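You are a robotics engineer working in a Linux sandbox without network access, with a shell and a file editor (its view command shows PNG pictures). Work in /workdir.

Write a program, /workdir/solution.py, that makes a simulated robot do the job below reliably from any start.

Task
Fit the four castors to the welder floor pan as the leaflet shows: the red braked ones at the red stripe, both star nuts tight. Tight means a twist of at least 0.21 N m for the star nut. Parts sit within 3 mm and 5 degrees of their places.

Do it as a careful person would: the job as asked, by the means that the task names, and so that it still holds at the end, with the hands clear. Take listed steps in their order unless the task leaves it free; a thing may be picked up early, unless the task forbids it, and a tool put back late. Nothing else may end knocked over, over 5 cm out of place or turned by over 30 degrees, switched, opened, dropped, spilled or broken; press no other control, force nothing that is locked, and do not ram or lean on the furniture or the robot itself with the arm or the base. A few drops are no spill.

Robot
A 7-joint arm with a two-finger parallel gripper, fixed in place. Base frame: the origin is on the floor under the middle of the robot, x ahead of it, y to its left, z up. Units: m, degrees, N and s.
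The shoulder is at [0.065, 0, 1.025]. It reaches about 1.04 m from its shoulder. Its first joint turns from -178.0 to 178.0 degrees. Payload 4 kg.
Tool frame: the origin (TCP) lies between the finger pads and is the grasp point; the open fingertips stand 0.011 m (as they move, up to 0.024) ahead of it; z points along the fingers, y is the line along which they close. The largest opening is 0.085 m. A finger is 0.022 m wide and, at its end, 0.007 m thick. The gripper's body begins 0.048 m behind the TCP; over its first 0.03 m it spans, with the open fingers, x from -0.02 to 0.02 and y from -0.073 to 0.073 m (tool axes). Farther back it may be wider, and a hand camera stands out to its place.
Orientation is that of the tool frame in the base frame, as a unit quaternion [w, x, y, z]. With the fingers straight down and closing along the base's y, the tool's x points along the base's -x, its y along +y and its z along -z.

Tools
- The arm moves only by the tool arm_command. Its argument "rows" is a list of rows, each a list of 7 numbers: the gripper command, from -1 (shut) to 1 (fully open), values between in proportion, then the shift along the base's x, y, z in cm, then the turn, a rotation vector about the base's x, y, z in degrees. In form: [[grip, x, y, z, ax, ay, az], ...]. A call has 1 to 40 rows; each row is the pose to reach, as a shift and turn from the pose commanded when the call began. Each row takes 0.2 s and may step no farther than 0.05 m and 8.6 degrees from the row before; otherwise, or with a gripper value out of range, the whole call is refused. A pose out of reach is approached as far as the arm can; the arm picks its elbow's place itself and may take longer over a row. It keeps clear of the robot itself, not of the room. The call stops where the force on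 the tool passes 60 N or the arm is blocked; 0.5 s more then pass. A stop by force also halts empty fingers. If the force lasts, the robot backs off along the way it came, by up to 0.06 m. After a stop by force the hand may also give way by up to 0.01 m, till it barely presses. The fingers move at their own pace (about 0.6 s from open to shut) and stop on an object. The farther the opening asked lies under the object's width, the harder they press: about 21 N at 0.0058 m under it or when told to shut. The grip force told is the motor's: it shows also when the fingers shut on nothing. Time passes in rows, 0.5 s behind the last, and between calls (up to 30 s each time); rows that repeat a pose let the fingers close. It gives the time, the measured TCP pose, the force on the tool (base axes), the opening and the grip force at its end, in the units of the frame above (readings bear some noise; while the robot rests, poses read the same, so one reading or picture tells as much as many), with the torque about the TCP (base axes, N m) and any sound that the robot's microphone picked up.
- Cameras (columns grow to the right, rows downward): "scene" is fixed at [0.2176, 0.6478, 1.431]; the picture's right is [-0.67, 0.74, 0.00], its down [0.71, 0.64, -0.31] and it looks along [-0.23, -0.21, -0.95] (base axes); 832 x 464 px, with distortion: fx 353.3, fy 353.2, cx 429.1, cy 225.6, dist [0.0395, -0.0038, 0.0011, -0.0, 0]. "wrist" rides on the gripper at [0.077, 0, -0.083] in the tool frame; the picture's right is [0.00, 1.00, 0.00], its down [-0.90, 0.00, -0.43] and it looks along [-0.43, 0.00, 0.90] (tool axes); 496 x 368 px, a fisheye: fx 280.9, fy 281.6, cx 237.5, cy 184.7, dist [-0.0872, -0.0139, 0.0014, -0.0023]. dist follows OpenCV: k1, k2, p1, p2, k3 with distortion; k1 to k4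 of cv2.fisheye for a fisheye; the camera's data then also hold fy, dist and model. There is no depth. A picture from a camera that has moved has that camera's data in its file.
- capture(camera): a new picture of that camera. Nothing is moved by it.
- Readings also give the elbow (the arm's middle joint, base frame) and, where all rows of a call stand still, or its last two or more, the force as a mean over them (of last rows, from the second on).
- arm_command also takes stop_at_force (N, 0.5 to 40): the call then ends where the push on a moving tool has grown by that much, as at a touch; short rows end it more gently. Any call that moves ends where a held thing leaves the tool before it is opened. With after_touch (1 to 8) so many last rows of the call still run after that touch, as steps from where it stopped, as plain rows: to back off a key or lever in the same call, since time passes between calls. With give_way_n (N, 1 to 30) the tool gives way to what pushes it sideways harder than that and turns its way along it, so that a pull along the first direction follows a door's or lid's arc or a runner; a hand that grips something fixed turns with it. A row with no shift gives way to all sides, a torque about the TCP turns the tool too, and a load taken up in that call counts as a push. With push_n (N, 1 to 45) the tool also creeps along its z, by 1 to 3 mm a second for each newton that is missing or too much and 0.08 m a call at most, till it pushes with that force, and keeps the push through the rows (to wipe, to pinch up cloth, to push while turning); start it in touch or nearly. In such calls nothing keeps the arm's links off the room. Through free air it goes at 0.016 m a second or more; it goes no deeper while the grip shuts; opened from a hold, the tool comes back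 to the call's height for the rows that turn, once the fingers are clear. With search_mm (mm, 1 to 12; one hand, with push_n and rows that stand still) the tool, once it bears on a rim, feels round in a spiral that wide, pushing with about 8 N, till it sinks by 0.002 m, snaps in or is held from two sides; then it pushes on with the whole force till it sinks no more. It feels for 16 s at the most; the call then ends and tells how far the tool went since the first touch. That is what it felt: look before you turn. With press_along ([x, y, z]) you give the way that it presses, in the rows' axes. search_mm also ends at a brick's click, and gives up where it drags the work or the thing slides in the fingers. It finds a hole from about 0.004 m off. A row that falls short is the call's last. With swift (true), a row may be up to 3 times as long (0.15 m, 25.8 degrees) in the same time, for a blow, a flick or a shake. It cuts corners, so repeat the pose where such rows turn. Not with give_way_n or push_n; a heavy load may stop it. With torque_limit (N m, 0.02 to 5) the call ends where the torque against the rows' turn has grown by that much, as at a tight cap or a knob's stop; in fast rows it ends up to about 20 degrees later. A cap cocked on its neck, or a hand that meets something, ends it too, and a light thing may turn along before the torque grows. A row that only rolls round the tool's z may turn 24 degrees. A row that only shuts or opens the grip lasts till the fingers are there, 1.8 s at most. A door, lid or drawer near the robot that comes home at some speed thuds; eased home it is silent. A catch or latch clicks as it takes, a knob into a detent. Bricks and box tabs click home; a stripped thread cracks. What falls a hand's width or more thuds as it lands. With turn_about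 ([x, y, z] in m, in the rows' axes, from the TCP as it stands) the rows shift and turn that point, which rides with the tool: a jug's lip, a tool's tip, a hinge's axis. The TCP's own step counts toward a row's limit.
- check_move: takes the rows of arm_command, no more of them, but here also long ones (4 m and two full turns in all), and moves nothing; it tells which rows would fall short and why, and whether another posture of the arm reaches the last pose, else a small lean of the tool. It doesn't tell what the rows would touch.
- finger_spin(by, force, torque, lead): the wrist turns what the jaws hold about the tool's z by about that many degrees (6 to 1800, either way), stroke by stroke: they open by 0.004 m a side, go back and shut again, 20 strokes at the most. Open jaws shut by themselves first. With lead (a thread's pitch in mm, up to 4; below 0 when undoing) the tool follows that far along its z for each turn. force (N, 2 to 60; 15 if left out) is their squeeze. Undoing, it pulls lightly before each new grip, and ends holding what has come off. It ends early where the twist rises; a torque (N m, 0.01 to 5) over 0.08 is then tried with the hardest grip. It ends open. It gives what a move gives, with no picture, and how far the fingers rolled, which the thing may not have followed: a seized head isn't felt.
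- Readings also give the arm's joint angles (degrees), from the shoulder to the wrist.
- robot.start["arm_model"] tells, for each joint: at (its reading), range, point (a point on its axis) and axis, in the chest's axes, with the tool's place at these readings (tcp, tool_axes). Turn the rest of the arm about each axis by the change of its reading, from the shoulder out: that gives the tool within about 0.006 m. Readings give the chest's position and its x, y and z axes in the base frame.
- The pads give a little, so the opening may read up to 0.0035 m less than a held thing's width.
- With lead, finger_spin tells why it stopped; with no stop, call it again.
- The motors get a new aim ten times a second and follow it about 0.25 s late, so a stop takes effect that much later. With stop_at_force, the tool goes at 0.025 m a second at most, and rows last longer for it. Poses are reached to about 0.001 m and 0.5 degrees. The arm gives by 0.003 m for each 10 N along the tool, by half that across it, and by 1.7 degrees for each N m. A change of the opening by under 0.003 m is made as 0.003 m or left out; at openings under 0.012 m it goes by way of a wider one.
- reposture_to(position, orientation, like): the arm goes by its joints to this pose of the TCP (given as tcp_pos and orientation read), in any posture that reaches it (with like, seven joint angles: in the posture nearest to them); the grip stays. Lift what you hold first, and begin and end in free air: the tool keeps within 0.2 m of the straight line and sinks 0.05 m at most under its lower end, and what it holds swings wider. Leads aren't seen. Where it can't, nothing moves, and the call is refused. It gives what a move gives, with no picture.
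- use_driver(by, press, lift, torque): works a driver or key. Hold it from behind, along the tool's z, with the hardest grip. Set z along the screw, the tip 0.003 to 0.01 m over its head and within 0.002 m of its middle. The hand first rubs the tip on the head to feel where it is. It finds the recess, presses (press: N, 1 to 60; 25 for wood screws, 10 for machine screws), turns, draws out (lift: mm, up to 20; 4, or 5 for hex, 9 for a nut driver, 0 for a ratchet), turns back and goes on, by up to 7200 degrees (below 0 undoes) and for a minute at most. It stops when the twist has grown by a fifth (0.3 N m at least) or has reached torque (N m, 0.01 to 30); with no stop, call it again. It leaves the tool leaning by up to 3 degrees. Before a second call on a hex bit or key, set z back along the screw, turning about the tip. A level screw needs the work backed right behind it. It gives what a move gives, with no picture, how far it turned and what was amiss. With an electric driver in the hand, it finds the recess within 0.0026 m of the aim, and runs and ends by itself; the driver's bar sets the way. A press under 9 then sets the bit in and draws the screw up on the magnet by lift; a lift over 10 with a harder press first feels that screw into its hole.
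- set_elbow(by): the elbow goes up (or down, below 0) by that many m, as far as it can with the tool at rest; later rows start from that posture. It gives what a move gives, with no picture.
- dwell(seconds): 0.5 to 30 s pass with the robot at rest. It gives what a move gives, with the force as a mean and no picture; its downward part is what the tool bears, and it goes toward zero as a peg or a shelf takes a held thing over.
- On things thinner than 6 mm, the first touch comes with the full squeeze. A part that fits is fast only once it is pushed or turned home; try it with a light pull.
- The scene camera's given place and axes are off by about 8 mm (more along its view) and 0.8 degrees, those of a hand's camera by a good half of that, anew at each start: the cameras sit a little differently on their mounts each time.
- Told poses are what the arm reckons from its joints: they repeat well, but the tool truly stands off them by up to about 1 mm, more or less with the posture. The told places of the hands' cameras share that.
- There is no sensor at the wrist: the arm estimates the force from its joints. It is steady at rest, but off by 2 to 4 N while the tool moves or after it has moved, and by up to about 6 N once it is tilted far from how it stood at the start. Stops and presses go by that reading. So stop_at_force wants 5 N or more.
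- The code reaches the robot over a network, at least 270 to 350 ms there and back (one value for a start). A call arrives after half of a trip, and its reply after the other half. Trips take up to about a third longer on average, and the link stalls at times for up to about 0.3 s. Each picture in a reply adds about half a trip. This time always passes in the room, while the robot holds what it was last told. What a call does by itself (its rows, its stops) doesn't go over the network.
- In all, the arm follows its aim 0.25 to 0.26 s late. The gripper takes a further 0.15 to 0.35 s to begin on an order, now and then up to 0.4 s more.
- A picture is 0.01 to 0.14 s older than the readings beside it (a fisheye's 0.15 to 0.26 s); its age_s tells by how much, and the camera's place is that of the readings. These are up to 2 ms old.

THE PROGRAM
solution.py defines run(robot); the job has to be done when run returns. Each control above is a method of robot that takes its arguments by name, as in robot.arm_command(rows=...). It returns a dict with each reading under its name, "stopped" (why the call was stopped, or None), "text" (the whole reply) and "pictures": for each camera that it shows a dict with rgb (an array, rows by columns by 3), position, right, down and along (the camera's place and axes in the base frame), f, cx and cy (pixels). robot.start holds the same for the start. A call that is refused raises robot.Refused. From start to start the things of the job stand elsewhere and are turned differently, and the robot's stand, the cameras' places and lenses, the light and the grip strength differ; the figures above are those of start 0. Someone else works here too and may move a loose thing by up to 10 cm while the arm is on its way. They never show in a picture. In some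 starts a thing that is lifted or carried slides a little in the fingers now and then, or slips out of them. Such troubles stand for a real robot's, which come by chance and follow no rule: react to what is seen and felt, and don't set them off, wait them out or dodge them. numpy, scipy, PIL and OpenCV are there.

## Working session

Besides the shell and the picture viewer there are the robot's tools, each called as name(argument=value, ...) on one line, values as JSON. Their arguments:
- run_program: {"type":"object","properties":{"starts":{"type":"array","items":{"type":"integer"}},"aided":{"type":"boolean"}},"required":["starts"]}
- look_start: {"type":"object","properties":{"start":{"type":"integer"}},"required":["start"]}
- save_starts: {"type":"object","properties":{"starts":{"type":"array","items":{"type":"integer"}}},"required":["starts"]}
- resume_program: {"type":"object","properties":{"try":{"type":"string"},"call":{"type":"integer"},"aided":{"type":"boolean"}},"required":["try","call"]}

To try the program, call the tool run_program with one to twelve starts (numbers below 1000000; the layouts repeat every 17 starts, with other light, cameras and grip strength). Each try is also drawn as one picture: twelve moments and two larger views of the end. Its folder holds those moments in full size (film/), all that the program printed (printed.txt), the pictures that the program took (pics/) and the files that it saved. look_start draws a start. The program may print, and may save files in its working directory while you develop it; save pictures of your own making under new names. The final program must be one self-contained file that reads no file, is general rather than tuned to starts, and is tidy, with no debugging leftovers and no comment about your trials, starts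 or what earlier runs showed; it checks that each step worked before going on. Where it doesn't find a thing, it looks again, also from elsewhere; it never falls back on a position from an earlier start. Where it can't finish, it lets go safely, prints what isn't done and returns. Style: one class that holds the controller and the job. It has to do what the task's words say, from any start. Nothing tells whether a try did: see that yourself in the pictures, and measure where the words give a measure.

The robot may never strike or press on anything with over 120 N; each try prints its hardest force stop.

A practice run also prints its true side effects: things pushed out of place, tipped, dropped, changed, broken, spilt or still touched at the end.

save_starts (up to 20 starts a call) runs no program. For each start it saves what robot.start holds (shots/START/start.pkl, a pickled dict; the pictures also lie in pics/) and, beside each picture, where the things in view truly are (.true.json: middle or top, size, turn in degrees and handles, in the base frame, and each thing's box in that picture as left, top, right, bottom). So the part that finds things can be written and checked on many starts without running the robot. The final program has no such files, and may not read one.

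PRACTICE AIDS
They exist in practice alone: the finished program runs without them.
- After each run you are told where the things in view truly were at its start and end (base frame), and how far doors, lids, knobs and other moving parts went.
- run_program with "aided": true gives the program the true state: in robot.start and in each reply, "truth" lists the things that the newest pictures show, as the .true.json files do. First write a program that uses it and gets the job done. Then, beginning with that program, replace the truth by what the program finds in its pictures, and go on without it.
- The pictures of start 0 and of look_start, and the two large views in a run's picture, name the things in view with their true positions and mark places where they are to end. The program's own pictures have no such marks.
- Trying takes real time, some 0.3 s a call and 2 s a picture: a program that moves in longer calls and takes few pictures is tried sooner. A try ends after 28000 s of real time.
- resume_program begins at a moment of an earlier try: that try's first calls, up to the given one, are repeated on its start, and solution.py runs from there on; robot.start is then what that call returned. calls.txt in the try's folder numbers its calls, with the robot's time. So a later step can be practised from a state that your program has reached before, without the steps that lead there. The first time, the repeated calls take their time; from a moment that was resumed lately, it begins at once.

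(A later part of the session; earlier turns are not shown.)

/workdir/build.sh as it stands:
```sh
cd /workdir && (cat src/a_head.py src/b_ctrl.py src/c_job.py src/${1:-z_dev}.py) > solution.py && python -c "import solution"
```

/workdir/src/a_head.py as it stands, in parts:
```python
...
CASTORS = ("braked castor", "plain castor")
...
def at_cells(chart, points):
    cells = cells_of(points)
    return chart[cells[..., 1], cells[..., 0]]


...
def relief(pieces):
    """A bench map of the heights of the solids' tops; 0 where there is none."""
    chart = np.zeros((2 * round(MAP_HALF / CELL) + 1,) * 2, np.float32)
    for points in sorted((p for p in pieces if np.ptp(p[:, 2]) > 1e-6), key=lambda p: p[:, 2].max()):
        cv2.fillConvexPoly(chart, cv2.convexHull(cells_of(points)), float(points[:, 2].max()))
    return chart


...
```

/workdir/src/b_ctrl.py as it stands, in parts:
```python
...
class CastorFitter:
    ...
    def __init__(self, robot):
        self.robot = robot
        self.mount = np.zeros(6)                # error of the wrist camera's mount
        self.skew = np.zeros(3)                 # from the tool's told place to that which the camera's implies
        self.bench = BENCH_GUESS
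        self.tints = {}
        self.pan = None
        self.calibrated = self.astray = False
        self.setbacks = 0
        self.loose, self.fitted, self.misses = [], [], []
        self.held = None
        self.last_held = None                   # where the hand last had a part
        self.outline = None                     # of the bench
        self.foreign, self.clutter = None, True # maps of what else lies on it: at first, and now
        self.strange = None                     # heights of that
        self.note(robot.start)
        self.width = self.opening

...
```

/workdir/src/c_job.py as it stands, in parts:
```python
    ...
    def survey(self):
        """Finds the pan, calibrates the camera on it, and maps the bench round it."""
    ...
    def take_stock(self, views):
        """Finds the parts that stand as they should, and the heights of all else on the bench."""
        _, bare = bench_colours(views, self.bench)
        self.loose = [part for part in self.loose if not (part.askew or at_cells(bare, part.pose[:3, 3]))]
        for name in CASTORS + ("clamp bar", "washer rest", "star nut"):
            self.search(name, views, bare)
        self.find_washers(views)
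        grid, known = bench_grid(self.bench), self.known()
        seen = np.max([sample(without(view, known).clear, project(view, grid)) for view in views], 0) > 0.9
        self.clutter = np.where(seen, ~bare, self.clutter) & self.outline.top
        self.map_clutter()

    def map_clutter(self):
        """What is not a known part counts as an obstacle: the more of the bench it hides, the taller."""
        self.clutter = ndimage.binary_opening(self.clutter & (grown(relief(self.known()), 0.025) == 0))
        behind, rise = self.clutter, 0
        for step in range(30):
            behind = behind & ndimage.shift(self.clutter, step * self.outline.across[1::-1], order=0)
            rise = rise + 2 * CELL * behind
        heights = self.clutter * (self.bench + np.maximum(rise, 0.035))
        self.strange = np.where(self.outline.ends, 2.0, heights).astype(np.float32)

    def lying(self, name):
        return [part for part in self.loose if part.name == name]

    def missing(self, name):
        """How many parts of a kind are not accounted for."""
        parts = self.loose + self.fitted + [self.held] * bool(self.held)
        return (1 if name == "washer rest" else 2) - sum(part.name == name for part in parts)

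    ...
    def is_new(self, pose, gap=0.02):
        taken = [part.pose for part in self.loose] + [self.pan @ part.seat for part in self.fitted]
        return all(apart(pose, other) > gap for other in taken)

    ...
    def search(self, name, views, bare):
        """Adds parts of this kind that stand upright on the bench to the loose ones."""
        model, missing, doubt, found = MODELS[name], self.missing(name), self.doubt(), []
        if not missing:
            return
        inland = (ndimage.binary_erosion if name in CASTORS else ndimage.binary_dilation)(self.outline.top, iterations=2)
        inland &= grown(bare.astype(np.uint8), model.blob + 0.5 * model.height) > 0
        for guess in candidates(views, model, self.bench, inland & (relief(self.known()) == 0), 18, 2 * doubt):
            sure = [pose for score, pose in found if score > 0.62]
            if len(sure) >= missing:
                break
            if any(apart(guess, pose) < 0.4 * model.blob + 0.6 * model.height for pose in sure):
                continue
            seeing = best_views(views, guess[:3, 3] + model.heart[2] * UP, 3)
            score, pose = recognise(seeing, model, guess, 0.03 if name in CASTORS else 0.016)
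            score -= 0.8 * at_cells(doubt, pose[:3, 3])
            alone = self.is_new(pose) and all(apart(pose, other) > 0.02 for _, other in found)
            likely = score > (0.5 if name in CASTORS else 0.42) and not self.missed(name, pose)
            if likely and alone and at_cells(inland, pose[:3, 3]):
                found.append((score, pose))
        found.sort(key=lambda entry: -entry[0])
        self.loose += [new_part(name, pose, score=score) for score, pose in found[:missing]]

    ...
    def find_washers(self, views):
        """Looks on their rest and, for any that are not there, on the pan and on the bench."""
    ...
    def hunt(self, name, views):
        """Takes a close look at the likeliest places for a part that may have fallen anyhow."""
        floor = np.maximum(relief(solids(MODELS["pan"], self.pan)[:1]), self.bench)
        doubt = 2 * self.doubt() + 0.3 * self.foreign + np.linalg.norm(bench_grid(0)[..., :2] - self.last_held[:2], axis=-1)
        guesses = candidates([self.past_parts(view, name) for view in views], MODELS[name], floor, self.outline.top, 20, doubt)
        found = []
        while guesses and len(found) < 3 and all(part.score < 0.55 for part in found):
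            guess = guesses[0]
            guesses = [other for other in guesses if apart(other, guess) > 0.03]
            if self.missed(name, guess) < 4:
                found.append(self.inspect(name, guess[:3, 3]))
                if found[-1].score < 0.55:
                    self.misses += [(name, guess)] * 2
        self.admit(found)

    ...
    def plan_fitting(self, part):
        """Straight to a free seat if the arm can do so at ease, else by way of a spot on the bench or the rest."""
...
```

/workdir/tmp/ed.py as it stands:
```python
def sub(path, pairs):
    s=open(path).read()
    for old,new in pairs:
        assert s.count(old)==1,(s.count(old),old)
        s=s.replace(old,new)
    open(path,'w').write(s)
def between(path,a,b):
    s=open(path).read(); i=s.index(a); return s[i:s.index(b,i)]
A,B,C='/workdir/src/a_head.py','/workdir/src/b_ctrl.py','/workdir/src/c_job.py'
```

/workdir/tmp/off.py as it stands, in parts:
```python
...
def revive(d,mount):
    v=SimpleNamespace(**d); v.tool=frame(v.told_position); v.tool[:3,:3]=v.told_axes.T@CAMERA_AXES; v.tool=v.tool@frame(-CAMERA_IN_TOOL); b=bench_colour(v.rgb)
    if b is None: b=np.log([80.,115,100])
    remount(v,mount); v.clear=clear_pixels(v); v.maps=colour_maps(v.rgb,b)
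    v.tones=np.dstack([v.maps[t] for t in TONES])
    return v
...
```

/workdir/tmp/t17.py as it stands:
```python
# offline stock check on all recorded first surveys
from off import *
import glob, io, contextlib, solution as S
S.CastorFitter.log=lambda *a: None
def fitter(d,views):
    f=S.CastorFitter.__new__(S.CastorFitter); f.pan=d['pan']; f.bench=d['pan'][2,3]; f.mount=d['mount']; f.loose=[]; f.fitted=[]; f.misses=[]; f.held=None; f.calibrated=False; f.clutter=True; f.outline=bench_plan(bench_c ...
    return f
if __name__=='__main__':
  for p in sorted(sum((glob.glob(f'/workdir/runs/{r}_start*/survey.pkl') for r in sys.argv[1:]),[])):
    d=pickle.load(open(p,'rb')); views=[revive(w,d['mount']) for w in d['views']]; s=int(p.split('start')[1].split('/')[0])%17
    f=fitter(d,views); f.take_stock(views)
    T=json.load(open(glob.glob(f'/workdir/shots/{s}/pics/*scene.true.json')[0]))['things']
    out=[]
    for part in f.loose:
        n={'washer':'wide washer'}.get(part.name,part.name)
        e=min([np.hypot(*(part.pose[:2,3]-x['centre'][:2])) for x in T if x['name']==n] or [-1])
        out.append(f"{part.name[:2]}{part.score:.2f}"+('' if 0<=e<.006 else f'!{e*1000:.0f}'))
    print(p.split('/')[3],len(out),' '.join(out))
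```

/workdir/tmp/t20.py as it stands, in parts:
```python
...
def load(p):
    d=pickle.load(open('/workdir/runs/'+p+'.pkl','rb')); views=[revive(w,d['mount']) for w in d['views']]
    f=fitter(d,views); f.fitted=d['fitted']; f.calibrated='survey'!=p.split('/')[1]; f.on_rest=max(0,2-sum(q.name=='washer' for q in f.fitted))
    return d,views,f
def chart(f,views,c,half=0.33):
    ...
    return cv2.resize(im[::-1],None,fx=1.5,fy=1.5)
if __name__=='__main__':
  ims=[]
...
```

```bash
cd /workdir && awk '/DROP washer/{f=1} f' runs/024_start46/log.txt | head -32 | sed 's/np.float64//g;s/np.float32//g' | cut -c1-150; echo; awk '/DROP washer/{f=1} f' runs/024_start52/log.txt | head -14 | sed 's/np.float64//g;s/np.float32//g' | cut -c1-150; grep -B6 -A3 "SETBACK 662" runs/024_start46/log.txt | sed 's/np.float64//g'| cut -c1-150
```

```text
DROP washer height 105 in pan [ -40. -107.]
SETBACK 1182 dropped
  76 t1202 pan pan sc 0.832 sh 0.91 n 278 d [0.4 0.4 0.7] 0.2 err [-1.9  1.4  2.5]
stock 76 [('washer', (0.8)), ('star n', (0.55)), ('star n', (0.52)), ('washer', (0.78)), ('washer', (0.76))]
washer cost 5.2 lean -15 twists -21 -47 
  77 t1219 measure washer sc 0.806 sh 0.98 n 86 d [-0.   2.9  0. ] 0.0 err [1.3 2.9 2.1]
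SETBACK 1228 the fingers missed the washer
  78 t1251 pan pan sc 0.822 sh 0.90 n 274 d [0.3 0.1 0.1] -0.1 err [-1.6  1.4  2.6]
stock 78 [('washer', (0.8)), ('star n', (0.55)), ('washer', (0.76)), ('star n', (0.6)), ('washer', (0.79))]
washer cost 4.2 lean 0 twists -11 -39 
  79 t1267 measure washer sc 0.795 sh 0.99 n 87 d [ 1.9  1.2 -0. ] 0.0 err [0.2 2.2 2.1]
  80 t1278 grasp washer sc 0.024 sh 0.85 n 51 d [-0.   0.6 -0. ] -0.0 err [1.2 2.8 1.1]
  81 t1284 hold washer sc 0.915 sh 0.92 n 54 d [-0.3  0.2  0. ] -0.0 err [1.6 1.5 1.4]
  82 t1284 pan pan sc 0.814 sh 0.98 n 309 d [ 2.1  0.7 -1.5] -0.0 err [0.5 2.2 1.1]
  83 t1289 hold washer sc 0.850 sh 0.85 n 51 d [ 0.  -0.2  0. ] -0.0 err [2.  1.  2.2]
  84 t1289 pan pan sc 0.796 sh 0.93 n 254 d [ 0.6 -0.3  0.3] -0.0 err [1.1 1.8 1.4]
washer down: height 5.0 end 5.9 False
  85 t1304 pan pan sc 0.837 sh 0.95 n 306 d [-0.5  0.1 -0.3] 0.0 err [0.6 1.9 1.1]
  86 t1304 sits washer sc 0.589 sh 0.75 n 66 d [-0.4  0.3  0. ] -0.0 err [0.7 1.1 1.1]
SETBACK 1304 no washer can be reached
  87 t1330 pan pan sc 0.837 sh 0.89 n 276 d [-2.2 -0.5  1.5] 0.1 err [-1.6  1.4  2.6]
stock 87 [('washer', (0.8)), ('star n', (0.55)), ('washer', (0.76)), ('star n', (0.6))]
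SETBACK 1337 no washer can be reached
  88 t1362 pan pan sc 0.846 sh 0.95 n 310 d [-0.1 -0.2 -0. ] -0.1 err [-1.7  1.2  2.6]
stock 88 [('washer', (0.8)), ('star n', (0.55)), ('washer', (0.76)), ('star n', (0.62))]
SETBACK 1370 no washer can be reached
  89 t1397 pan pan sc 0.852 sh 0.92 n 308 d [-0.1  0.1  0.2] -0.0 err [-1.8  1.3  2.7]
stock 89 [('washer', (0.8)), ('star n', (0.55)), ('washer', (0.76)), ('star n', (0.68))]
SETBACK 1404 no washer can be reached
  90 t1431 pan pan sc 0.854 sh 0.91 n 312 d [-0.1  0.5 -0. ] 0.1 err [-1.9  1.8  2.7]
stock 90 [('washer', (0.8)), ('star n', (0.55)), ('washer', (0.76)), ('star n', (0.68))]
SETBACK 1438 no washer can be reached

DROP washer height 107 in pan [ -30. -114.]
SETBACK 853 dropped
  68 t874 pan pan sc 0.833 sh 0.95 n 288 d [-0.4  0.4 -0. ] -0.0 err [-1.  -1.   0.1]
stock 68 [('washer', (0.79)), ('washer', (0.79)), ('star n', (0.73)), ('star n', (0.68)), ('washer', (0.8))]
washer cost 4.2 lean 0 twists -21 -14 
  69 t891 measure washer sc 0.810 sh 0.97 n 85 d [-0.1  0.1  0. ] -0.0 err [-0.5 -1.6 -0.2]
  70 t902 grasp washer sc 0.024 sh 0.75 n 46 d [-0.3  0.3  0. ] -0.0 err [-0.8 -1.2 -1.2]
  71 t909 hold washer sc 0.783 sh 0.78 n 47 d [-0.4 -0.1  0. ] 0.0 err [-0.9 -1.6 -0.6]
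  72 t909 pan pan sc 0.770 sh 0.98 n 259 d [ 0.3 -0.3  0.3] 0.0 err [-0.7 -1.3  0.4]
  73 t913 hold washer sc 0.721 sh 0.72 n 44 d [ 0.3 -0.  -0. ] 0.0 err [-0.7 -1.1 -1. ]
  74 t913 pan pan sc 0.661 sh 0.99 n 206 d [ 0.1  0.2 -0. ] 0.0 err [-0.6 -1.1  0.4]
washer down: height 6.0 end 6.7 False
  75 t928 pan pan sc 0.799 sh 0.99 n 268 d [-0.1 -0.1 -0.2] 0.0 err [-0.7 -1.3  0.2]
  76 t928 sits washer sc 0.551 sh 0.67 n 59 d [0.1 0.6 0. ] 0.0 err [-1.1 -1.1  0.2]
  38 t636 pan pan sc 0.586 sh 0.94 n 135 d [0.4 0.1 0. ] 0.1 err [0.1 1.7 3.6]
plain castor down: height -2.3 end 0.0 True
  39 t652 pan pan sc 0.759 sh 0.94 n 165 d [-0.6 -0.  -0.2] -0.1 err [-0.5  1.7  3.4]
  40 t652 sits plain  sc 0.581 sh 0.57 n 96 d [ 0.4 -0.1 -0. ] -0.2 err [0.4 1.4 3.4]
plain castor cost 8.2 lean 15 twists 9 -57 staged
  41 t662 measure plain  sc -0.233 sh 0.09 n 12 d [ 2.5 -7.3 -0. ] -1.3 err [-195.5  294.7  -22.4]
SETBACK 662 the plain castor is not where it was
  42 t683 pan pan sc 0.789 sh 0.91 n 309 d [-1.1 -0.2 -0.8] 0.1 err [-1.6  1.5  2.7]
stock 42 [('washer', (0.8)), ('star n', (0.55)), ('star n', (0.52)), ('washer', np.float32(0.78)), ('washer', np.float32(0.77)), ('clamp ', (0.7)), ('
INSPECT 43 t738 plain  sc 0.73 askew True tilt 10 foot 16 err [-0.6 -1.2 -2. ] true tilt 10
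```

```bash
cd /workdir/tmp && ls ../runs/024_start46/surv* | xargs -n1 basename | tr '\n' ' '; cat > t31.py <<'E'
from t20 import *
import glob,re
def replay(run,upto,show=()):
    fs=sorted(glob.glob(f'/workdir/runs/{run}/survey*.pkl'),key=lambda p:int(re.search(r'survey(\d*)',p).group(1) or 0)); f=None; ims=[]
    for p in fs:
        n=int(re.search(r'survey(\d*)',p).group(1) or 0)
        if n>upto: break
        d=pickle.load(open(p,'rb')); views=[revive(w,d['mount']) for w in d['views']]
        if f is None: f=fitter(d,views); f.foreign=False
        f.pan,f.fitted,f.loose,f.misses,f.last_held=d['pan'],d['fitted'],d['loose'],d['misses'],d['last_held']
        f.take_stock(views)
        if n==0: f.foreign=f.clutter; f.calibrated=True
        if n in show: ims.append(chart(f,views,f.pan[:3,3],0.4)); print(n,[(q.name[:6],round(float(q.score),2),q.pose[:3,3].round(3).tolist()) for q in f.loose])
    if ims: cv2.imwrite('m.png',np.hstack(ims)[...,::-1])
    return f,views
if __name__=='__main__':
    f,views=replay(sys.argv[1],max(map(int,sys.argv[2:])),list(map(int,sys.argv[2:])))
E
time python t31.py 024_start46 33 87
```

```text
survey.pkl survey29.pkl survey3.pkl survey32.pkl survey42.pkl survey44.pkl survey57.pkl survey6.pkl survey76.pkl survey78.pkl survey87.pkl survey88.pkl survey89.pkl survey90.pkl survey91.pkl survey92.pkl survey93.pkl survey94.pkl survey95.pkl survey96.pkl survey97.pkl survey98.pkl 87 [('washer', 0.8, [0.213, 0.345, 0.732]), ('star n', 0.55, [0.314, 0.21, 0.732]), ('washer', 0.76, [0.231, 0.326, 0.747]), ('star n', 0.6, [0.106, 0.347, 0.732])]
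real	3m3.839s
user	3m2.521s
sys	0m1.655s
```

```bash
cd /workdir && ls -la tmp/m.png && wc -l src/*.py && grep -n "foreign" src/c_job.py | cut -c1-150
```

```text
-rw-r--r-- 1 agent agent 277097 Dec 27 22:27 tmp/m.png
  626 src/a_head.py
  288 src/b_ctrl.py
  645 src/c_job.py
   72 src/z_dev.py
  120 src/z_exp.py
 1751 total
25:        self.foreign, self.calibrated = self.clutter, True
147:        doubt = 2 * self.doubt() + 0.3 * self.foreign + np.linalg.norm(bench_grid(0)[..., :2] - self.last_held[:2], axis=-1)
175:        return new_part(name, pose, askew=askew, score=score - 0.25 * at_cells(self.foreign, heart_of(model, pose)))
```

View /workdir/tmp/m.png

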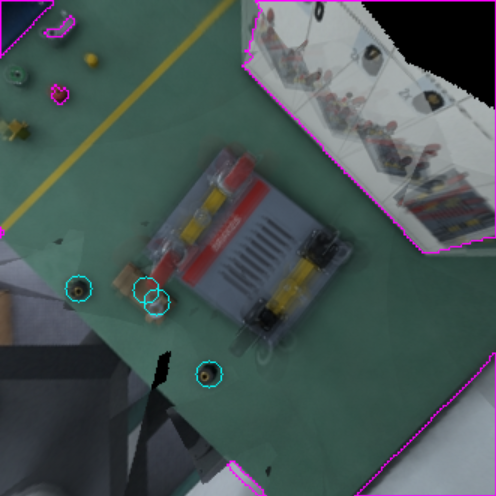

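```bash
cd /workdir/tmp && python - <<'E'
from ed import *
sub(C,[(between(C,'''        self.loose = [part for part in self.loose if not (part.askew''','''        grid, known = bench_grid'''),'''        earlier, self.loose = [part for part in self.loose if not (part.askew or at_cells(bare, part.pose[:3, 3]))], []
        for name in CASTORS + ("clamp bar", "washer rest", "star nut", "washer"):
            if name == "washer":
                self.find_washers(views)
            else:
                self.search(name, views, bare)
            for part in earlier:                # what these views do not show is taken to lie where it lay
                if part.name == name and self.missing(name) and self.is_new(part.pose, 0.012 if name == "washer" else 0.03):
                    self.loose.append(part)
'''),
('''            score -= 0.8 * at_cells(doubt, pose[:3, 3])
''','''            score -= 0.8 * at_cells(doubt, pose[:3, 3]) + 0.25 * at_cells(self.foreign, pose[:3, 3])
'''),
])
sub(B,[('''        self.foreign, self.clutter = None, True # maps of what else lies on it: at first, and now
        self.strange = None                     # heights of that
''','''        self.foreign = relief([]) > 0           # map of what else lay on it at first
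        self.clutter = ~self.foreign            # the same as it is now, with all that is unseen
        self.strange = None                     # the heights of that
''')])
s=open('t17.py').read().replace("f.clutter=True;","f.foreign=relief([])>0; f.clutter=~f.foreign;"); open('t17.py','w').write(s)
s=open('t31.py').read().replace("; f.foreign=False","").replace("        if n>upto: break\n","        if n>upto: break\n        if n and n not in show: continue\n")
s+='''    for p in f.lying('washer')*(len(f.fitted)>5): print('washer plan',f.plan_fitting(p).cost)\n'''
open('t31.py','w').write(s)
E
cd .. && sh build.sh z_exp && cd tmp && time python t31.py 024_start46 32 87
```

```text
32 [('plain ', 0.66, [0.528, 0.271, 0.732]), ('clamp ', 0.7, [0.452, 0.064, 0.732]), ('clamp ', 0.57, [0.04, 0.509, 0.732]), ('washer', 0.69, [0.208, 0.343, 0.732]), ('star n', 0.67, [0.315, 0.212, 0.732]), ('star n', 0.56, [0.105, 0.346, 0.732]), ('washer', 0.78, [0.231, 0.325, 0.747]), ('washer', 0.74, [0.187, 0.362, 0.747])]
87 [('washer', 0.73, [0.21, 0.342, 0.732]), ('star n', 0.67, [0.316, 0.212, 0.732]), ('star n', 0.6, [0.106, 0.346, 0.732]), ('washer', 0.77, [0.233, 0.324, 0.747])]
washer plan 4.2
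real	1m20.685s
user	0m56.547s
sys	0m15.097s
```

run_program(starts=[47,48,49,50,54,57], aided=true)

```text
start 47: the program ran to its end; ended at 2093 s after 653 calls; force stops 0; side effects: none; picture: runs/025_start47/film.png
truly, at the start (base frame, m): welder floor pan middle [0.399, 0.557, 0.756], turned -48.0 degrees; braked castor middle [0.519, 0.277, 0.732], turned -17.0 degrees; braked castor middle [0.188, 0.602, 0.732], turned 142.0 degrees; clamp bar middle [0.083, 0.63, 0.739], turned -155.0 degrees; wide washer middle [0.236, 0.427, 0.746], turned -37.0 degrees; plain castor middle [0.234, 0.717, 0.732], turned -23.0 degrees; plain castor middle [0.669, 0.506, 0.732], turned -23.0 degrees; clamp bar middle [0.429, 0.19, 0.739], turned 81.0 degrees; wide washer middle [0.282, 0.392, 0.746], turned -37.0 degrees; star nut middle [0.158, 0.49, 0.736], turned -52.0 degrees; star nut middle [0.426, 0.344, 0.736], turned -155.0 degrees; braked castor wheel middle [0.177, 0.611, 0.771], turned to -0.0 degrees (shut 0.0, open 360.0); braked castor fork middle [0.184, 0.605, 0.752], turned to 0.0 degrees (shut 0.0, open 360.0); braked castor pedal middle [0.161, 0.623, 0.742], turned to -0.0 degrees (shut 0.0, open 24.0); brass outlet guide middle [0.017, 0.735, 0.746], turned 45.0 degrees; grooved feed roll middle [-0.042, 0.771, 0.736], turned -45.0 degrees
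truly, at the end (base frame, m): welder floor pan middle [0.399, 0.557, 0.756], turned -48.0 degrees; braked castor middle [0.433, 0.543, 0.775], turned -9.0 degrees; braked castor middle [0.188, 0.602, 0.732], turned 142.0 degrees; clamp bar middle [0.083, 0.63, 0.739], turned -155.0 degrees; wide washer middle [0.236, 0.427, 0.746], turned -37.0 degrees; plain castor middle [0.234, 0.717, 0.732], turned -23.0 degrees; plain castor middle [0.669, 0.506, 0.732], turned -23.0 degrees; clamp bar middle [0.429, 0.19, 0.739], turned 81.0 degrees; wide washer middle [0.282, 0.392, 0.746], turned -37.0 degrees; star nut middle [0.158, 0.49, 0.736], turned -52.0 degrees; star nut middle [0.426, 0.344, 0.736], turned -155.0 degrees; braked castor fork middle [0.441, 0.561, 0.771], turned to 12.4 degrees (shut 0.0, open 360.0); braked castor wheel middle [0.453, 0.578, 0.766], turned to 2.0 degrees (shut 0.0, open 360.0); braked castor pedal middle [0.468, 0.546, 0.766], turned to 0.2 degrees (shut 0.0, open 24.0); castor base leaflet middle [0.538, 0.761, 0.863], turned -51.0 degrees; plain castor wheel middle [0.247, 0.711, 0.771], turned to -0.0 degrees (shut 0.0, open 360.0)
truly, parts that move: braked castor wheel turns from 0 (shut) to 360 (open) degrees: -0 at the start, -0.1 to 2 on the way, 2 at the end; braked castor fork turns from 0 (shut) to 360 (open) degrees: 0 at the start, -0.3 to 12.4 on the way, 12.4 at the end; braked castor pedal turns from 0 (shut) to 24 (open) degrees: -0 at the start, -0 to 0.2 on the way, 0.2 at the end; plain castor wheel turns from 0 (shut) to 360 (open) degrees: -0 at the start, -0 to -0 on the way, -0 at the end; plain castor fork turns from 0 (shut) to 360 (open) degrees: 0 at the start, 0 to 0 on the way, 0 at the end; plain castor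 fork turns from 0 (shut) to 360 (open) degrees: 0 at the start, 0 to 0 on the way, 0 at the end; plain castor fork turns from 0 (shut) to 360 (open) degrees: 0 at the start, 0 to 0 on the way, 0 at the end; braked castor wheel turns from 0 (shut) to 360 (open) degrees: -0 at the start, -0 to -0 on the way, -0 at the end
176 the fallen braked castor cannot be rea | 274 the fallen braked castor cannot be rea | 373 the fallen braked castor cannot be rea | 471 the fallen braked castor cannot be rea | 558 the fallen brake NOT DONE: fit a braked castor, fit a braked castor, fit a pl

start 48: the program ran to its end; ended at 1479 s after 798 calls; force stops 0; side effects: none; picture: runs/025_start48/film.png
truly, at the start (base frame, m): welder floor pan middle [0.318, 0.459, 0.756], turned 47.0 degrees; braked castor middle [0.381, 0.278, 0.732], turned -49.0 degrees; braked castor middle [0.099, 0.533, 0.732], turned -77.0 degrees; clamp bar middle [0.175, 0.702, 0.739], turned 59.0 degrees; wide washer middle [0.203, 0.317, 0.746], turned -49.0 degrees; plain castor middle [0.176, 0.59, 0.732], turned 29.0 degrees; plain castor middle [0.498, 0.203, 0.732], turned 21.0 degrees; clamp bar middle [0.507, 0.338, 0.739], turned 140.0 degrees; wide washer middle [0.241, 0.273, 0.746], turned -49.0 degrees; star nut middle [0.131, 0.391, 0.736], turned 145.0 degrees; star nut middle [0.303, 0.23, 0.736], turned 77.0 degrees; braked castor wheel middle [0.102, 0.519, 0.771], turned to -0.0 degrees (shut 0.0, open 360.0); braked castor fork middle [0.1, 0.528, 0.752], turned to 0.0 degrees (shut 0.0, open 360.0); braked castor pedal middle [0.106, 0.5, 0.742], turned to -0.0 degrees (shut 0.0, open 24.0); brass outlet guide middle [-0.019, 0.629, 0.746], turned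 45.0 degrees; grooved feed roll middle [-0.078, 0.665, 0.736], turned -45.0 degrees
truly, at the end (base frame, m): welder floor pan middle [0.318, 0.459, 0.756], turned 47.0 degrees; braked castor middle [0.305, 0.348, 0.752], turned -43.0 degrees; braked castor middle [0.209, 0.438, 0.752], turned 137.0 degrees; clamp bar middle [0.257, 0.393, 0.761], turned 49.0 degrees; plain castor middle [0.428, 0.48, 0.752], turned -43.0 degrees; plain castor middle [0.331, 0.57, 0.752], turned 137.0 degrees; clamp bar middle [0.38, 0.525, 0.761], turned -131.0 degrees; star nut middle [0.379, 0.525, 0.785], turned -109.0 degrees; star nut middle [0.257, 0.393, 0.785], turned 95.0 degrees; plain castor wheel middle [0.438, 0.47, 0.791], turned to 0.1 degrees (shut 0.0, open 360.0); plain castor wheel middle [0.321, 0.58, 0.791], turned to 7.3 degrees (shut 0.0, open 360.0); plain castor fork middle [0.432, 0.476, 0.772], turned to 0.3 degrees (shut 0.0, open 360.0); plain castor fork middle [0.327, 0.573, 0.772], turned to -1.7 degrees (shut 0.0, open 360.0); braked castor wheel middle [0.316, 0.339, 0.791], turned to 12.1 degrees (shut 0.0, open 360.0); braked castor wheel middle [0.198, 0.446, 0.791], turned to 16.1 degrees (shut 0.0, open 360.0); braked castor fork middle [0.309, 0.345, 0.772], turned to 1.0 degrees (shut 0.0, open 360.0)
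truly, parts that move: braked castor wheel turns from 0 (shut) to 360 (open) degrees: -0 at the start, -15.5 to 33.5 on the way, 12.1 at the end; braked castor fork turns from 0 (shut) to 360 (open) degrees: 0 at the start, -0.4 to 5.9 on the way, 1 at the end; braked castor pedal turns from 0 (shut) to 24 (open) degrees: -0 at the start, -0 to 3.6 on the way, -0 at the end; plain castor wheel turns from 0 (shut) to 360 (open) degrees: -0 at the start, -0 to 29.7 on the way, 0.1 at the end; braked castor wheel turns from 0 (shut) to 360 (open) degrees: -0 at the start, -0 to -0 on the way, -0 at the end; braked castor wheel turns from 0 (shut) to 360 (open) degrees: -0 at the start, -0 to -0 on the way, -0 at the end; plain castor fork turns from 0 (shut) to 360 (open) degrees: 0 at the start, -4.5 to 0.6 on the way, 0.3 at the end; braked castor wheel turns from 0 (shut) to 360 (open) degrees: 16.3 at the start, 16.3 to 16.3 on the way, 16.3 at the end
1280 the star nut is not where it was DONE

start 49: the program ran to its end; ended at 1806 s after 840 calls; force stops 0; side effects: none; picture: runs/025_start49/film.png
truly, at the start (base frame, m): welder floor pan middle [0.354, 0.534, 0.756], turned -46.0 degrees; braked castor middle [0.489, 0.307, 0.732], turned 21.0 degrees; braked castor middle [0.206, 0.771, 0.732], turned 153.0 degrees; clamp bar middle [0.103, 0.621, 0.739], turned -80.0 degrees; wide washer middle [0.243, 0.403, 0.746], turned -62.0 degrees; plain castor middle [0.29, 0.814, 0.732], turned 140.0 degrees; plain castor middle [0.535, 0.416, 0.732], turned -168.0 degrees; clamp bar middle [0.456, 0.233, 0.739], turned 41.0 degrees; wide washer middle [0.27, 0.352, 0.746], turned -62.0 degrees; star nut middle [0.101, 0.501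, 0.736], turned -123.0 degrees; star nut middle [0.363, 0.282, 0.736], turned -27.0 degrees; washer rest middle [0.257, 0.378, 0.737], turned -62.0 degrees; braked castor wheel middle [0.502, 0.312, 0.771], turned to -0.0 degrees (shut 0.0, open 360.0); braked castor fork middle [0.494, 0.309, 0.752], turned to 0.0 degrees (shut 0.0, open 360.0); plain castor wheel middle [0.521, 0.413, 0.771], turned to -0.0 degrees (shut 0.0, open 360.0); braked castor pedal middle [0.521, 0.319, 0.742], turned to -0.0 degrees (shut 0.0, open 24.0)
truly, at the end (base frame, m): welder floor pan middle [0.354, 0.536, 0.756], turned -46.0 degrees; braked castor middle [0.339, 0.647, 0.752], turned 44.0 degrees; braked castor middle [0.244, 0.556, 0.752], turned -136.0 degrees; clamp bar middle [0.292, 0.602, 0.761], turned -44.0 degrees; plain castor middle [0.464, 0.518, 0.752], turned 44.0 degrees; plain castor middle [0.369, 0.426, 0.752], turned -136.0 degrees; clamp bar middle [0.416, 0.472, 0.761], turned 136.0 degrees; wide washer middle [0.292, 0.601, 0.77], turned -62.0 degrees; star nut middle [0.291, 0.601, 0.785], turned -76.0 degrees; star nut middle [0.417, 0.472, 0.785], turned 27.0 degrees; plain castor wheel middle [0.359, 0.417, 0.791], turned to -6.9 degrees (shut 0.0, open 360.0); plain castor wheel middle [0.474, 0.528, 0.791], turned to -1.8 degrees (shut 0.0, open 360.0); plain castor fork middle [0.366, 0.423, 0.772], turned to -2.1 degrees (shut 0.0, open 360.0); plain castor fork middle [0.467, 0.521, 0.772], turned to 0.9 degrees (shut 0.0, open 360.0); braked castor wheel middle [0.234, 0.546, 0.791], turned to 0.2 degrees (shut 0.0, open 360.0); braked castor wheel middle [0.35, 0.656, 0.791], turned to -7.3 degrees (shut 0.0, open 360.0)
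truly, parts that move: braked castor wheel turns from 0 (shut) to 360 (open) degrees: -0 at the start, -51.1 to 17 on the way, 0.2 at the end; braked castor fork turns from 0 (shut) to 360 (open) degrees: 0 at the start, -7 to 1.5 on the way, -1.1 at the end; plain castor wheel turns from 0 (shut) to 360 (open) degrees: -0 at the start, -24 to 22.4 on the way, -6.9 at the end; braked castor pedal turns from 0 (shut) to 24 (open) degrees: -0 at the start, -0 to 0.3 on the way, -0 at the end; plain castor fork turns from 0 (shut) to 360 (open) degrees: 0 at the start, -8.2 to 9.1 on the way, -2.1 at the end; braked castor wheel turns from 0 (shut) to 360 (open) degrees: -0 at the start, -0 to -0 on the way, -0 at the end; braked castor wheel turns from 0 (shut) to 360 (open) degrees: -0 at the start, -0 to -0 on the way, -0 at the end; braked castor wheel turns from 0 (shut) to 360 (open) degrees: -47.4 at the start, -47.4 to -47.4 on the way, -47.4 at the end
884 the fingers missed the plain castor DONE

start 50: the program ran to its end; ended at 2021 s after 710 calls; force stops 0; side effects: none; picture: runs/025_start50/film.png
truly, at the start (base frame, m): welder floor pan middle [0.404, 0.449, 0.756], turned 43.0 degrees; braked castor middle [0.432, 0.25, 0.732], turned 164.0 degrees; braked castor middle [0.215, 0.597, 0.732], turned -118.0 degrees; clamp bar middle [0.053, 0.538, 0.739], turned 64.0 degrees; wide washer middle [0.168, 0.411, 0.746], turned -31.0 degrees; plain castor middle [0.257, 0.732, 0.732], turned -131.0 degrees; plain castor middle [0.609, 0.363, 0.732], turned -164.0 degrees; clamp bar middle [0.497, 0.164, 0.739], turned -75.0 degrees; wide washer middle [0.218, 0.382, 0.746], turned -31.0 degrees; star nut middle [0.082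, 0.419, 0.736], turned 68.0 degrees; star nut middle [0.285, 0.169, 0.736], turned -149.0 degrees; braked castor wheel middle [0.418, 0.253, 0.771], turned to -0.0 degrees (shut 0.0, open 360.0); braked castor fork middle [0.427, 0.251, 0.752], turned to 0.0 degrees (shut 0.0, open 360.0); braked castor pedal middle [0.399, 0.259, 0.742], turned to -0.0 degrees (shut 0.0, open 24.0); plain castor wheel middle [0.596, 0.359, 0.771], turned to -0.0 degrees (shut 0.0, open 360.0); plain castor fork middle [0.605, 0.361, 0.752], turned to 0.0 degrees (shut 0.0, open 360.0)
truly, at the end (base frame, m): welder floor pan middle [0.404, 0.449, 0.756], turned 43.0 degrees; braked castor middle [0.432, 0.25, 0.732], turned 164.0 degrees; braked castor middle [0.348, 0.332, 0.774], turned -65.0 degrees; clamp bar middle [0.053, 0.538, 0.739], turned 64.0 degrees; wide washer middle [0.168, 0.411, 0.746], turned -31.0 degrees; plain castor middle [0.257, 0.732, 0.732], turned -131.0 degrees; plain castor middle [0.609, 0.363, 0.732], turned -164.0 degrees; clamp bar middle [0.497, 0.164, 0.739], turned -75.0 degrees; wide washer middle [0.218, 0.382, 0.746], turned -31.0 degrees; star nut middle [0.082, 0.419, 0.736], turned 68.0 degrees; star nut middle [0.285, 0.169, 0.736], turned -149.0 degrees; braked castor pedal middle [0.36, 0.3, 0.765], turned to 0.4 degrees (shut 0.0, open 24.0); braked castor fork middle [0.337, 0.32, 0.763], turned to -14.7 degrees (shut 0.0, open 360.0); braked castor wheel middle [0.328, 0.305, 0.752], turned to -3.6 degrees (shut 0.0, open 360.0); braked castor wheel middle [0.418, 0.253, 0.771], turned to -0.0 degrees (shut 0.0, open 360.0); braked castor pedal middle [0.399, 0.259, 0.742], turned to -0.0 degrees (shut 0.0, open 24.0)
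truly, parts that move: braked castor wheel turns from 0 (shut) to 360 (open) degrees: -0 at the start, -22.1 to -0 on the way, -3.6 at the end; braked castor fork turns from 0 (shut) to 360 (open) degrees: 0 at the start, -14.7 to 4.4 on the way, -14.7 at the end; braked castor pedal turns from 0 (shut) to 24 (open) degrees: -0 at the start, -0 to 0.4 on the way, 0.4 at the end; plain castor wheel turns from 0 (shut) to 360 (open) degrees: -0 at the start, -0 to -0 on the way, -0 at the end; plain castor fork turns from 0 (shut) to 360 (open) degrees: 0 at the start, 0 to 0 on the way, 0 at the end; braked castor wheel turns from 0 (shut) to 360 (open) degrees: -0 at the start, -0 to -0 on the way, -0 at the end; braked castor wheel turns from 0 (shut) to 360 (open) degrees: -0 at the start, -0 to -0 on the way, -0 at the end; braked castor wheel turns from 0 (shut) to 360 (open) degrees: -21.8 at the start, -21.8 to -21.8 on the way, -21.8 at the end
238 the fallen braked castor cannot be rea | 339 the fallen braked castor cannot be rea | 436 the fallen braked castor cannot be rea | 536 the fallen braked castor cannot be rea | 624 the fallen brake NOT DONE: fit a braked castor, fit a braked castor, fit a pl

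start 54: the program ran to its end; ended at 2038 s after 630 calls; force stops 0; side effects: none; picture: runs/025_start54/film.png
truly, at the start (base frame, m): welder floor pan middle [0.5, 0.562, 0.756], turned -71.0 degrees; braked castor middle [0.59, 0.35, 0.732], turned 117.0 degrees; braked castor middle [0.259, 0.683, 0.732], turned -141.0 degrees; clamp bar middle [0.167, 0.596, 0.739], turned 7.0 degrees; wide washer middle [0.276, 0.502, 0.746], turned -42.0 degrees; plain castor middle [0.339, 0.76, 0.732], turned 167.0 degrees; plain castor middle [0.66, 0.253, 0.732], turned 76.0 degrees; clamp bar middle [0.547, 0.211, 0.739], turned 27.0 degrees; wide washer middle [0.319, 0.463, 0.746], turned -42.0 degrees; star nut middle [0.37, 0.406, 0.736], turned -44.0 degrees; star nut middle [0.391, 0.307, 0.736], turned -101.0 degrees; plain castor wheel middle [0.663, 0.267, 0.771], turned to -0.0 degrees (shut 0.0, open 360.0); plain castor fork middle [0.661, 0.258, 0.752], turned to 0.0 degrees (shut 0.0, open 360.0); braked castor wheel middle [0.584, 0.363, 0.771], turned to -0.0 degrees (shut 0.0, open 360.0); braked castor fork middle [0.588, 0.355, 0.752], turned to 0.0 degrees (shut 0.0, open 360.0); braked castor pedal middle [0.574, 0.381, 0.742], turned to -0.0 degrees (shut 0.0, open 24.0)
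truly, at the end (base frame, m): welder floor pan middle [0.5, 0.562, 0.756], turned -71.0 degrees; braked castor middle [0.59, 0.35, 0.732], turned 117.0 degrees; braked castor middle [0.352, 0.609, 0.754], turned -155.0 degrees; clamp bar middle [0.167, 0.596, 0.739], turned 7.0 degrees; wide washer middle [0.276, 0.502, 0.746], turned -42.0 degrees; plain castor middle [0.339, 0.76, 0.732], turned 167.0 degrees; plain castor middle [0.66, 0.253, 0.732], turned 76.0 degrees; clamp bar middle [0.547, 0.211, 0.739], turned 27.0 degrees; wide washer middle [0.319, 0.463, 0.746], turned -42.0 degrees; star nut middle [0.37, 0.406, 0.736], turned -44.0 degrees; star nut middle [0.391, 0.307, 0.736], turned -101.0 degrees; braked castor pedal middle [0.325, 0.585, 0.756], turned to 0.1 degrees (shut 0.0, open 24.0); braked castor fork middle [0.355, 0.589, 0.75], turned to -6.2 degrees (shut 0.0, open 360.0); braked castor wheel middle [0.355, 0.568, 0.747], turned to 51.5 degrees (shut 0.0, open 360.0); washer rest middle [0.297, 0.483, 0.737], turned -42.0 degrees; plain castor wheel middle [0.325, 0.764, 0.771], turned to -0.0 degrees (shut 0.0, open 360.0)
truly, parts that move: plain castor wheel turns from 0 (shut) to 360 (open) degrees: -0 at the start, -0 to -0 on the way, -0 at the end; plain castor fork turns from 0 (shut) to 360 (open) degrees: 0 at the start, 0 to 0 on the way, 0 at the end; braked castor wheel turns from 0 (shut) to 360 (open) degrees: -0 at the start, -13.1 to 51.5 on the way, 51.5 at the end; braked castor fork turns from 0 (shut) to 360 (open) degrees: 0 at the start, -6.2 to 1 on the way, -6.2 at the end; braked castor pedal turns from 0 (shut) to 24 (open) degrees: -0 at the start, -0 to 0.1 on the way, 0.1 at the end; braked castor wheel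 turns from 0 (shut) to 360 (open) degrees: -0 at the start, -0 to -0 on the way, -0 at the end; braked castor wheel turns from 0 (shut) to 360 (open) degrees: -0 at the start, -0 to -0 on the way, -0 at the end; braked castor wheel turns from 0 (shut) to 360 (open) degrees: -12.9 at the start, -12.9 to -12.9 on the way, -12.9 at the end
241 the fallen braked castor cannot be rea | 340 the fallen braked castor cannot be rea | 437 the fallen braked castor cannot be rea | 534 the fallen braked castor cannot be rea | 624 the fallen brake NOT DONE: fit a braked castor, fit a braked castor, fit a pl

start 57: the program ran to its end; ended at 2280 s after 725 calls; force stops 0; side effects: none; picture: runs/025_start57/film.png
truly, at the start (base frame, m): welder floor pan middle [0.364, 0.478, 0.756], turned 132.0 degrees; braked castor middle [0.503, 0.299, 0.732], turned -166.0 degrees; braked castor middle [0.216, 0.626, 0.732], turned 174.0 degrees; clamp bar middle [0.187, 0.454, 0.739], turned 55.0 degrees; wide washer middle [0.22, 0.374, 0.746], turned -45.0 degrees; plain castor middle [0.29, 0.769, 0.732], turned 98.0 degrees; plain castor middle [0.629, 0.364, 0.732], turned 155.0 degrees; clamp bar middle [0.384, 0.235, 0.739], turned -80.0 degrees; wide washer middle [0.261, 0.333, 0.746], turned -45.0 degrees; star nut middle [0.142, 0.405, 0.736], turned -27.0 degrees; star nut middle [0.326, 0.297, 0.736], turned 37.0 degrees; braked castor wheel middle [0.489, 0.295, 0.771], turned to -0.0 degrees (shut 0.0, open 360.0); braked castor fork middle [0.498, 0.297, 0.752], turned to 0.0 degrees (shut 0.0, open 360.0); braked castor pedal middle [0.469, 0.291, 0.742], turned to -0.0 degrees (shut 0.0, open 24.0); plain castor wheel middle [0.617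, 0.369, 0.771], turned to -0.0 degrees (shut 0.0, open 360.0); plain castor fork middle [0.625, 0.366, 0.752], turned to 0.0 degrees (shut 0.0, open 360.0)
truly, at the end (base frame, m): welder floor pan middle [0.364, 0.478, 0.756], turned 132.0 degrees; braked castor middle [0.444, 0.288, 0.754], turned 117.0 degrees; braked castor middle [0.216, 0.626, 0.732], turned 174.0 degrees; clamp bar middle [0.187, 0.454, 0.739], turned 55.0 degrees; wide washer middle [0.22, 0.374, 0.746], turned -45.0 degrees; plain castor middle [0.29, 0.769, 0.732], turned 98.0 degrees; plain castor middle [0.629, 0.364, 0.732], turned 155.0 degrees; clamp bar middle [0.384, 0.235, 0.739], turned -80.0 degrees; wide washer middle [0.261, 0.333, 0.746], turned -45.0 degrees; star nut middle [0.142, 0.405, 0.736], turned -27.0 degrees; star nut middle [0.326, 0.297, 0.736], turned 37.0 degrees; braked castor fork middle [0.425, 0.283, 0.75], turned to 3.1 degrees (shut 0.0, open 360.0); braked castor wheel middle [0.405, 0.283, 0.746], turned to -95.4 degrees (shut 0.0, open 360.0); braked castor pedal middle [0.42, 0.314, 0.751], turned to 0.0 degrees (shut 0.0, open 24.0); washer rest middle [0.24, 0.354, 0.737], turned -45.0 degrees; plain castor wheel middle [0.617, 0.369, 0.771], turned to -0.0 degrees (shut 0.0, open 360.0)
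truly, parts that move: braked castor wheel turns from 0 (shut) to 360 (open) degrees: -0 at the start, -95.4 to 54.7 on the way, -95.4 at the end; braked castor fork turns from 0 (shut) to 360 (open) degrees: 0 at the start, -4 to 3.1 on the way, 3.1 at the end; braked castor pedal turns from 0 (shut) to 24 (open) degrees: -0 at the start, -0 to -0 on the way, 0 at the end; plain castor wheel turns from 0 (shut) to 360 (open) degrees: -0 at the start, -0 to -0 on the way, -0 at the end; plain castor fork turns from 0 (shut) to 360 (open) degrees: 0 at the start, 0 to 0 on the way, 0 at the end; braked castor wheel turns from 0 (shut) to 360 (open) degrees: -0 at the start, -0 to -0 on the way, -0 at the end; braked castor wheel turns from 0 (shut) to 360 (open) degrees: -0 at the start, -0 to -0 on the way, -0 at the end; braked castor wheel turns from 0 (shut) to 360 (open) degrees: 54.7 at the start, 54.7 to 54.7 on the way, 54.7 at the end
264 the fallen braked castor cannot be rea | 372 the fallen braked castor cannot be rea | 478 the fallen braked castor cannot be rea | 576 the fallen braked castor cannot be rea | 678 the fallen brake NOT DONE: fit a braked castor, fit a braked castor, fit a pl
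```

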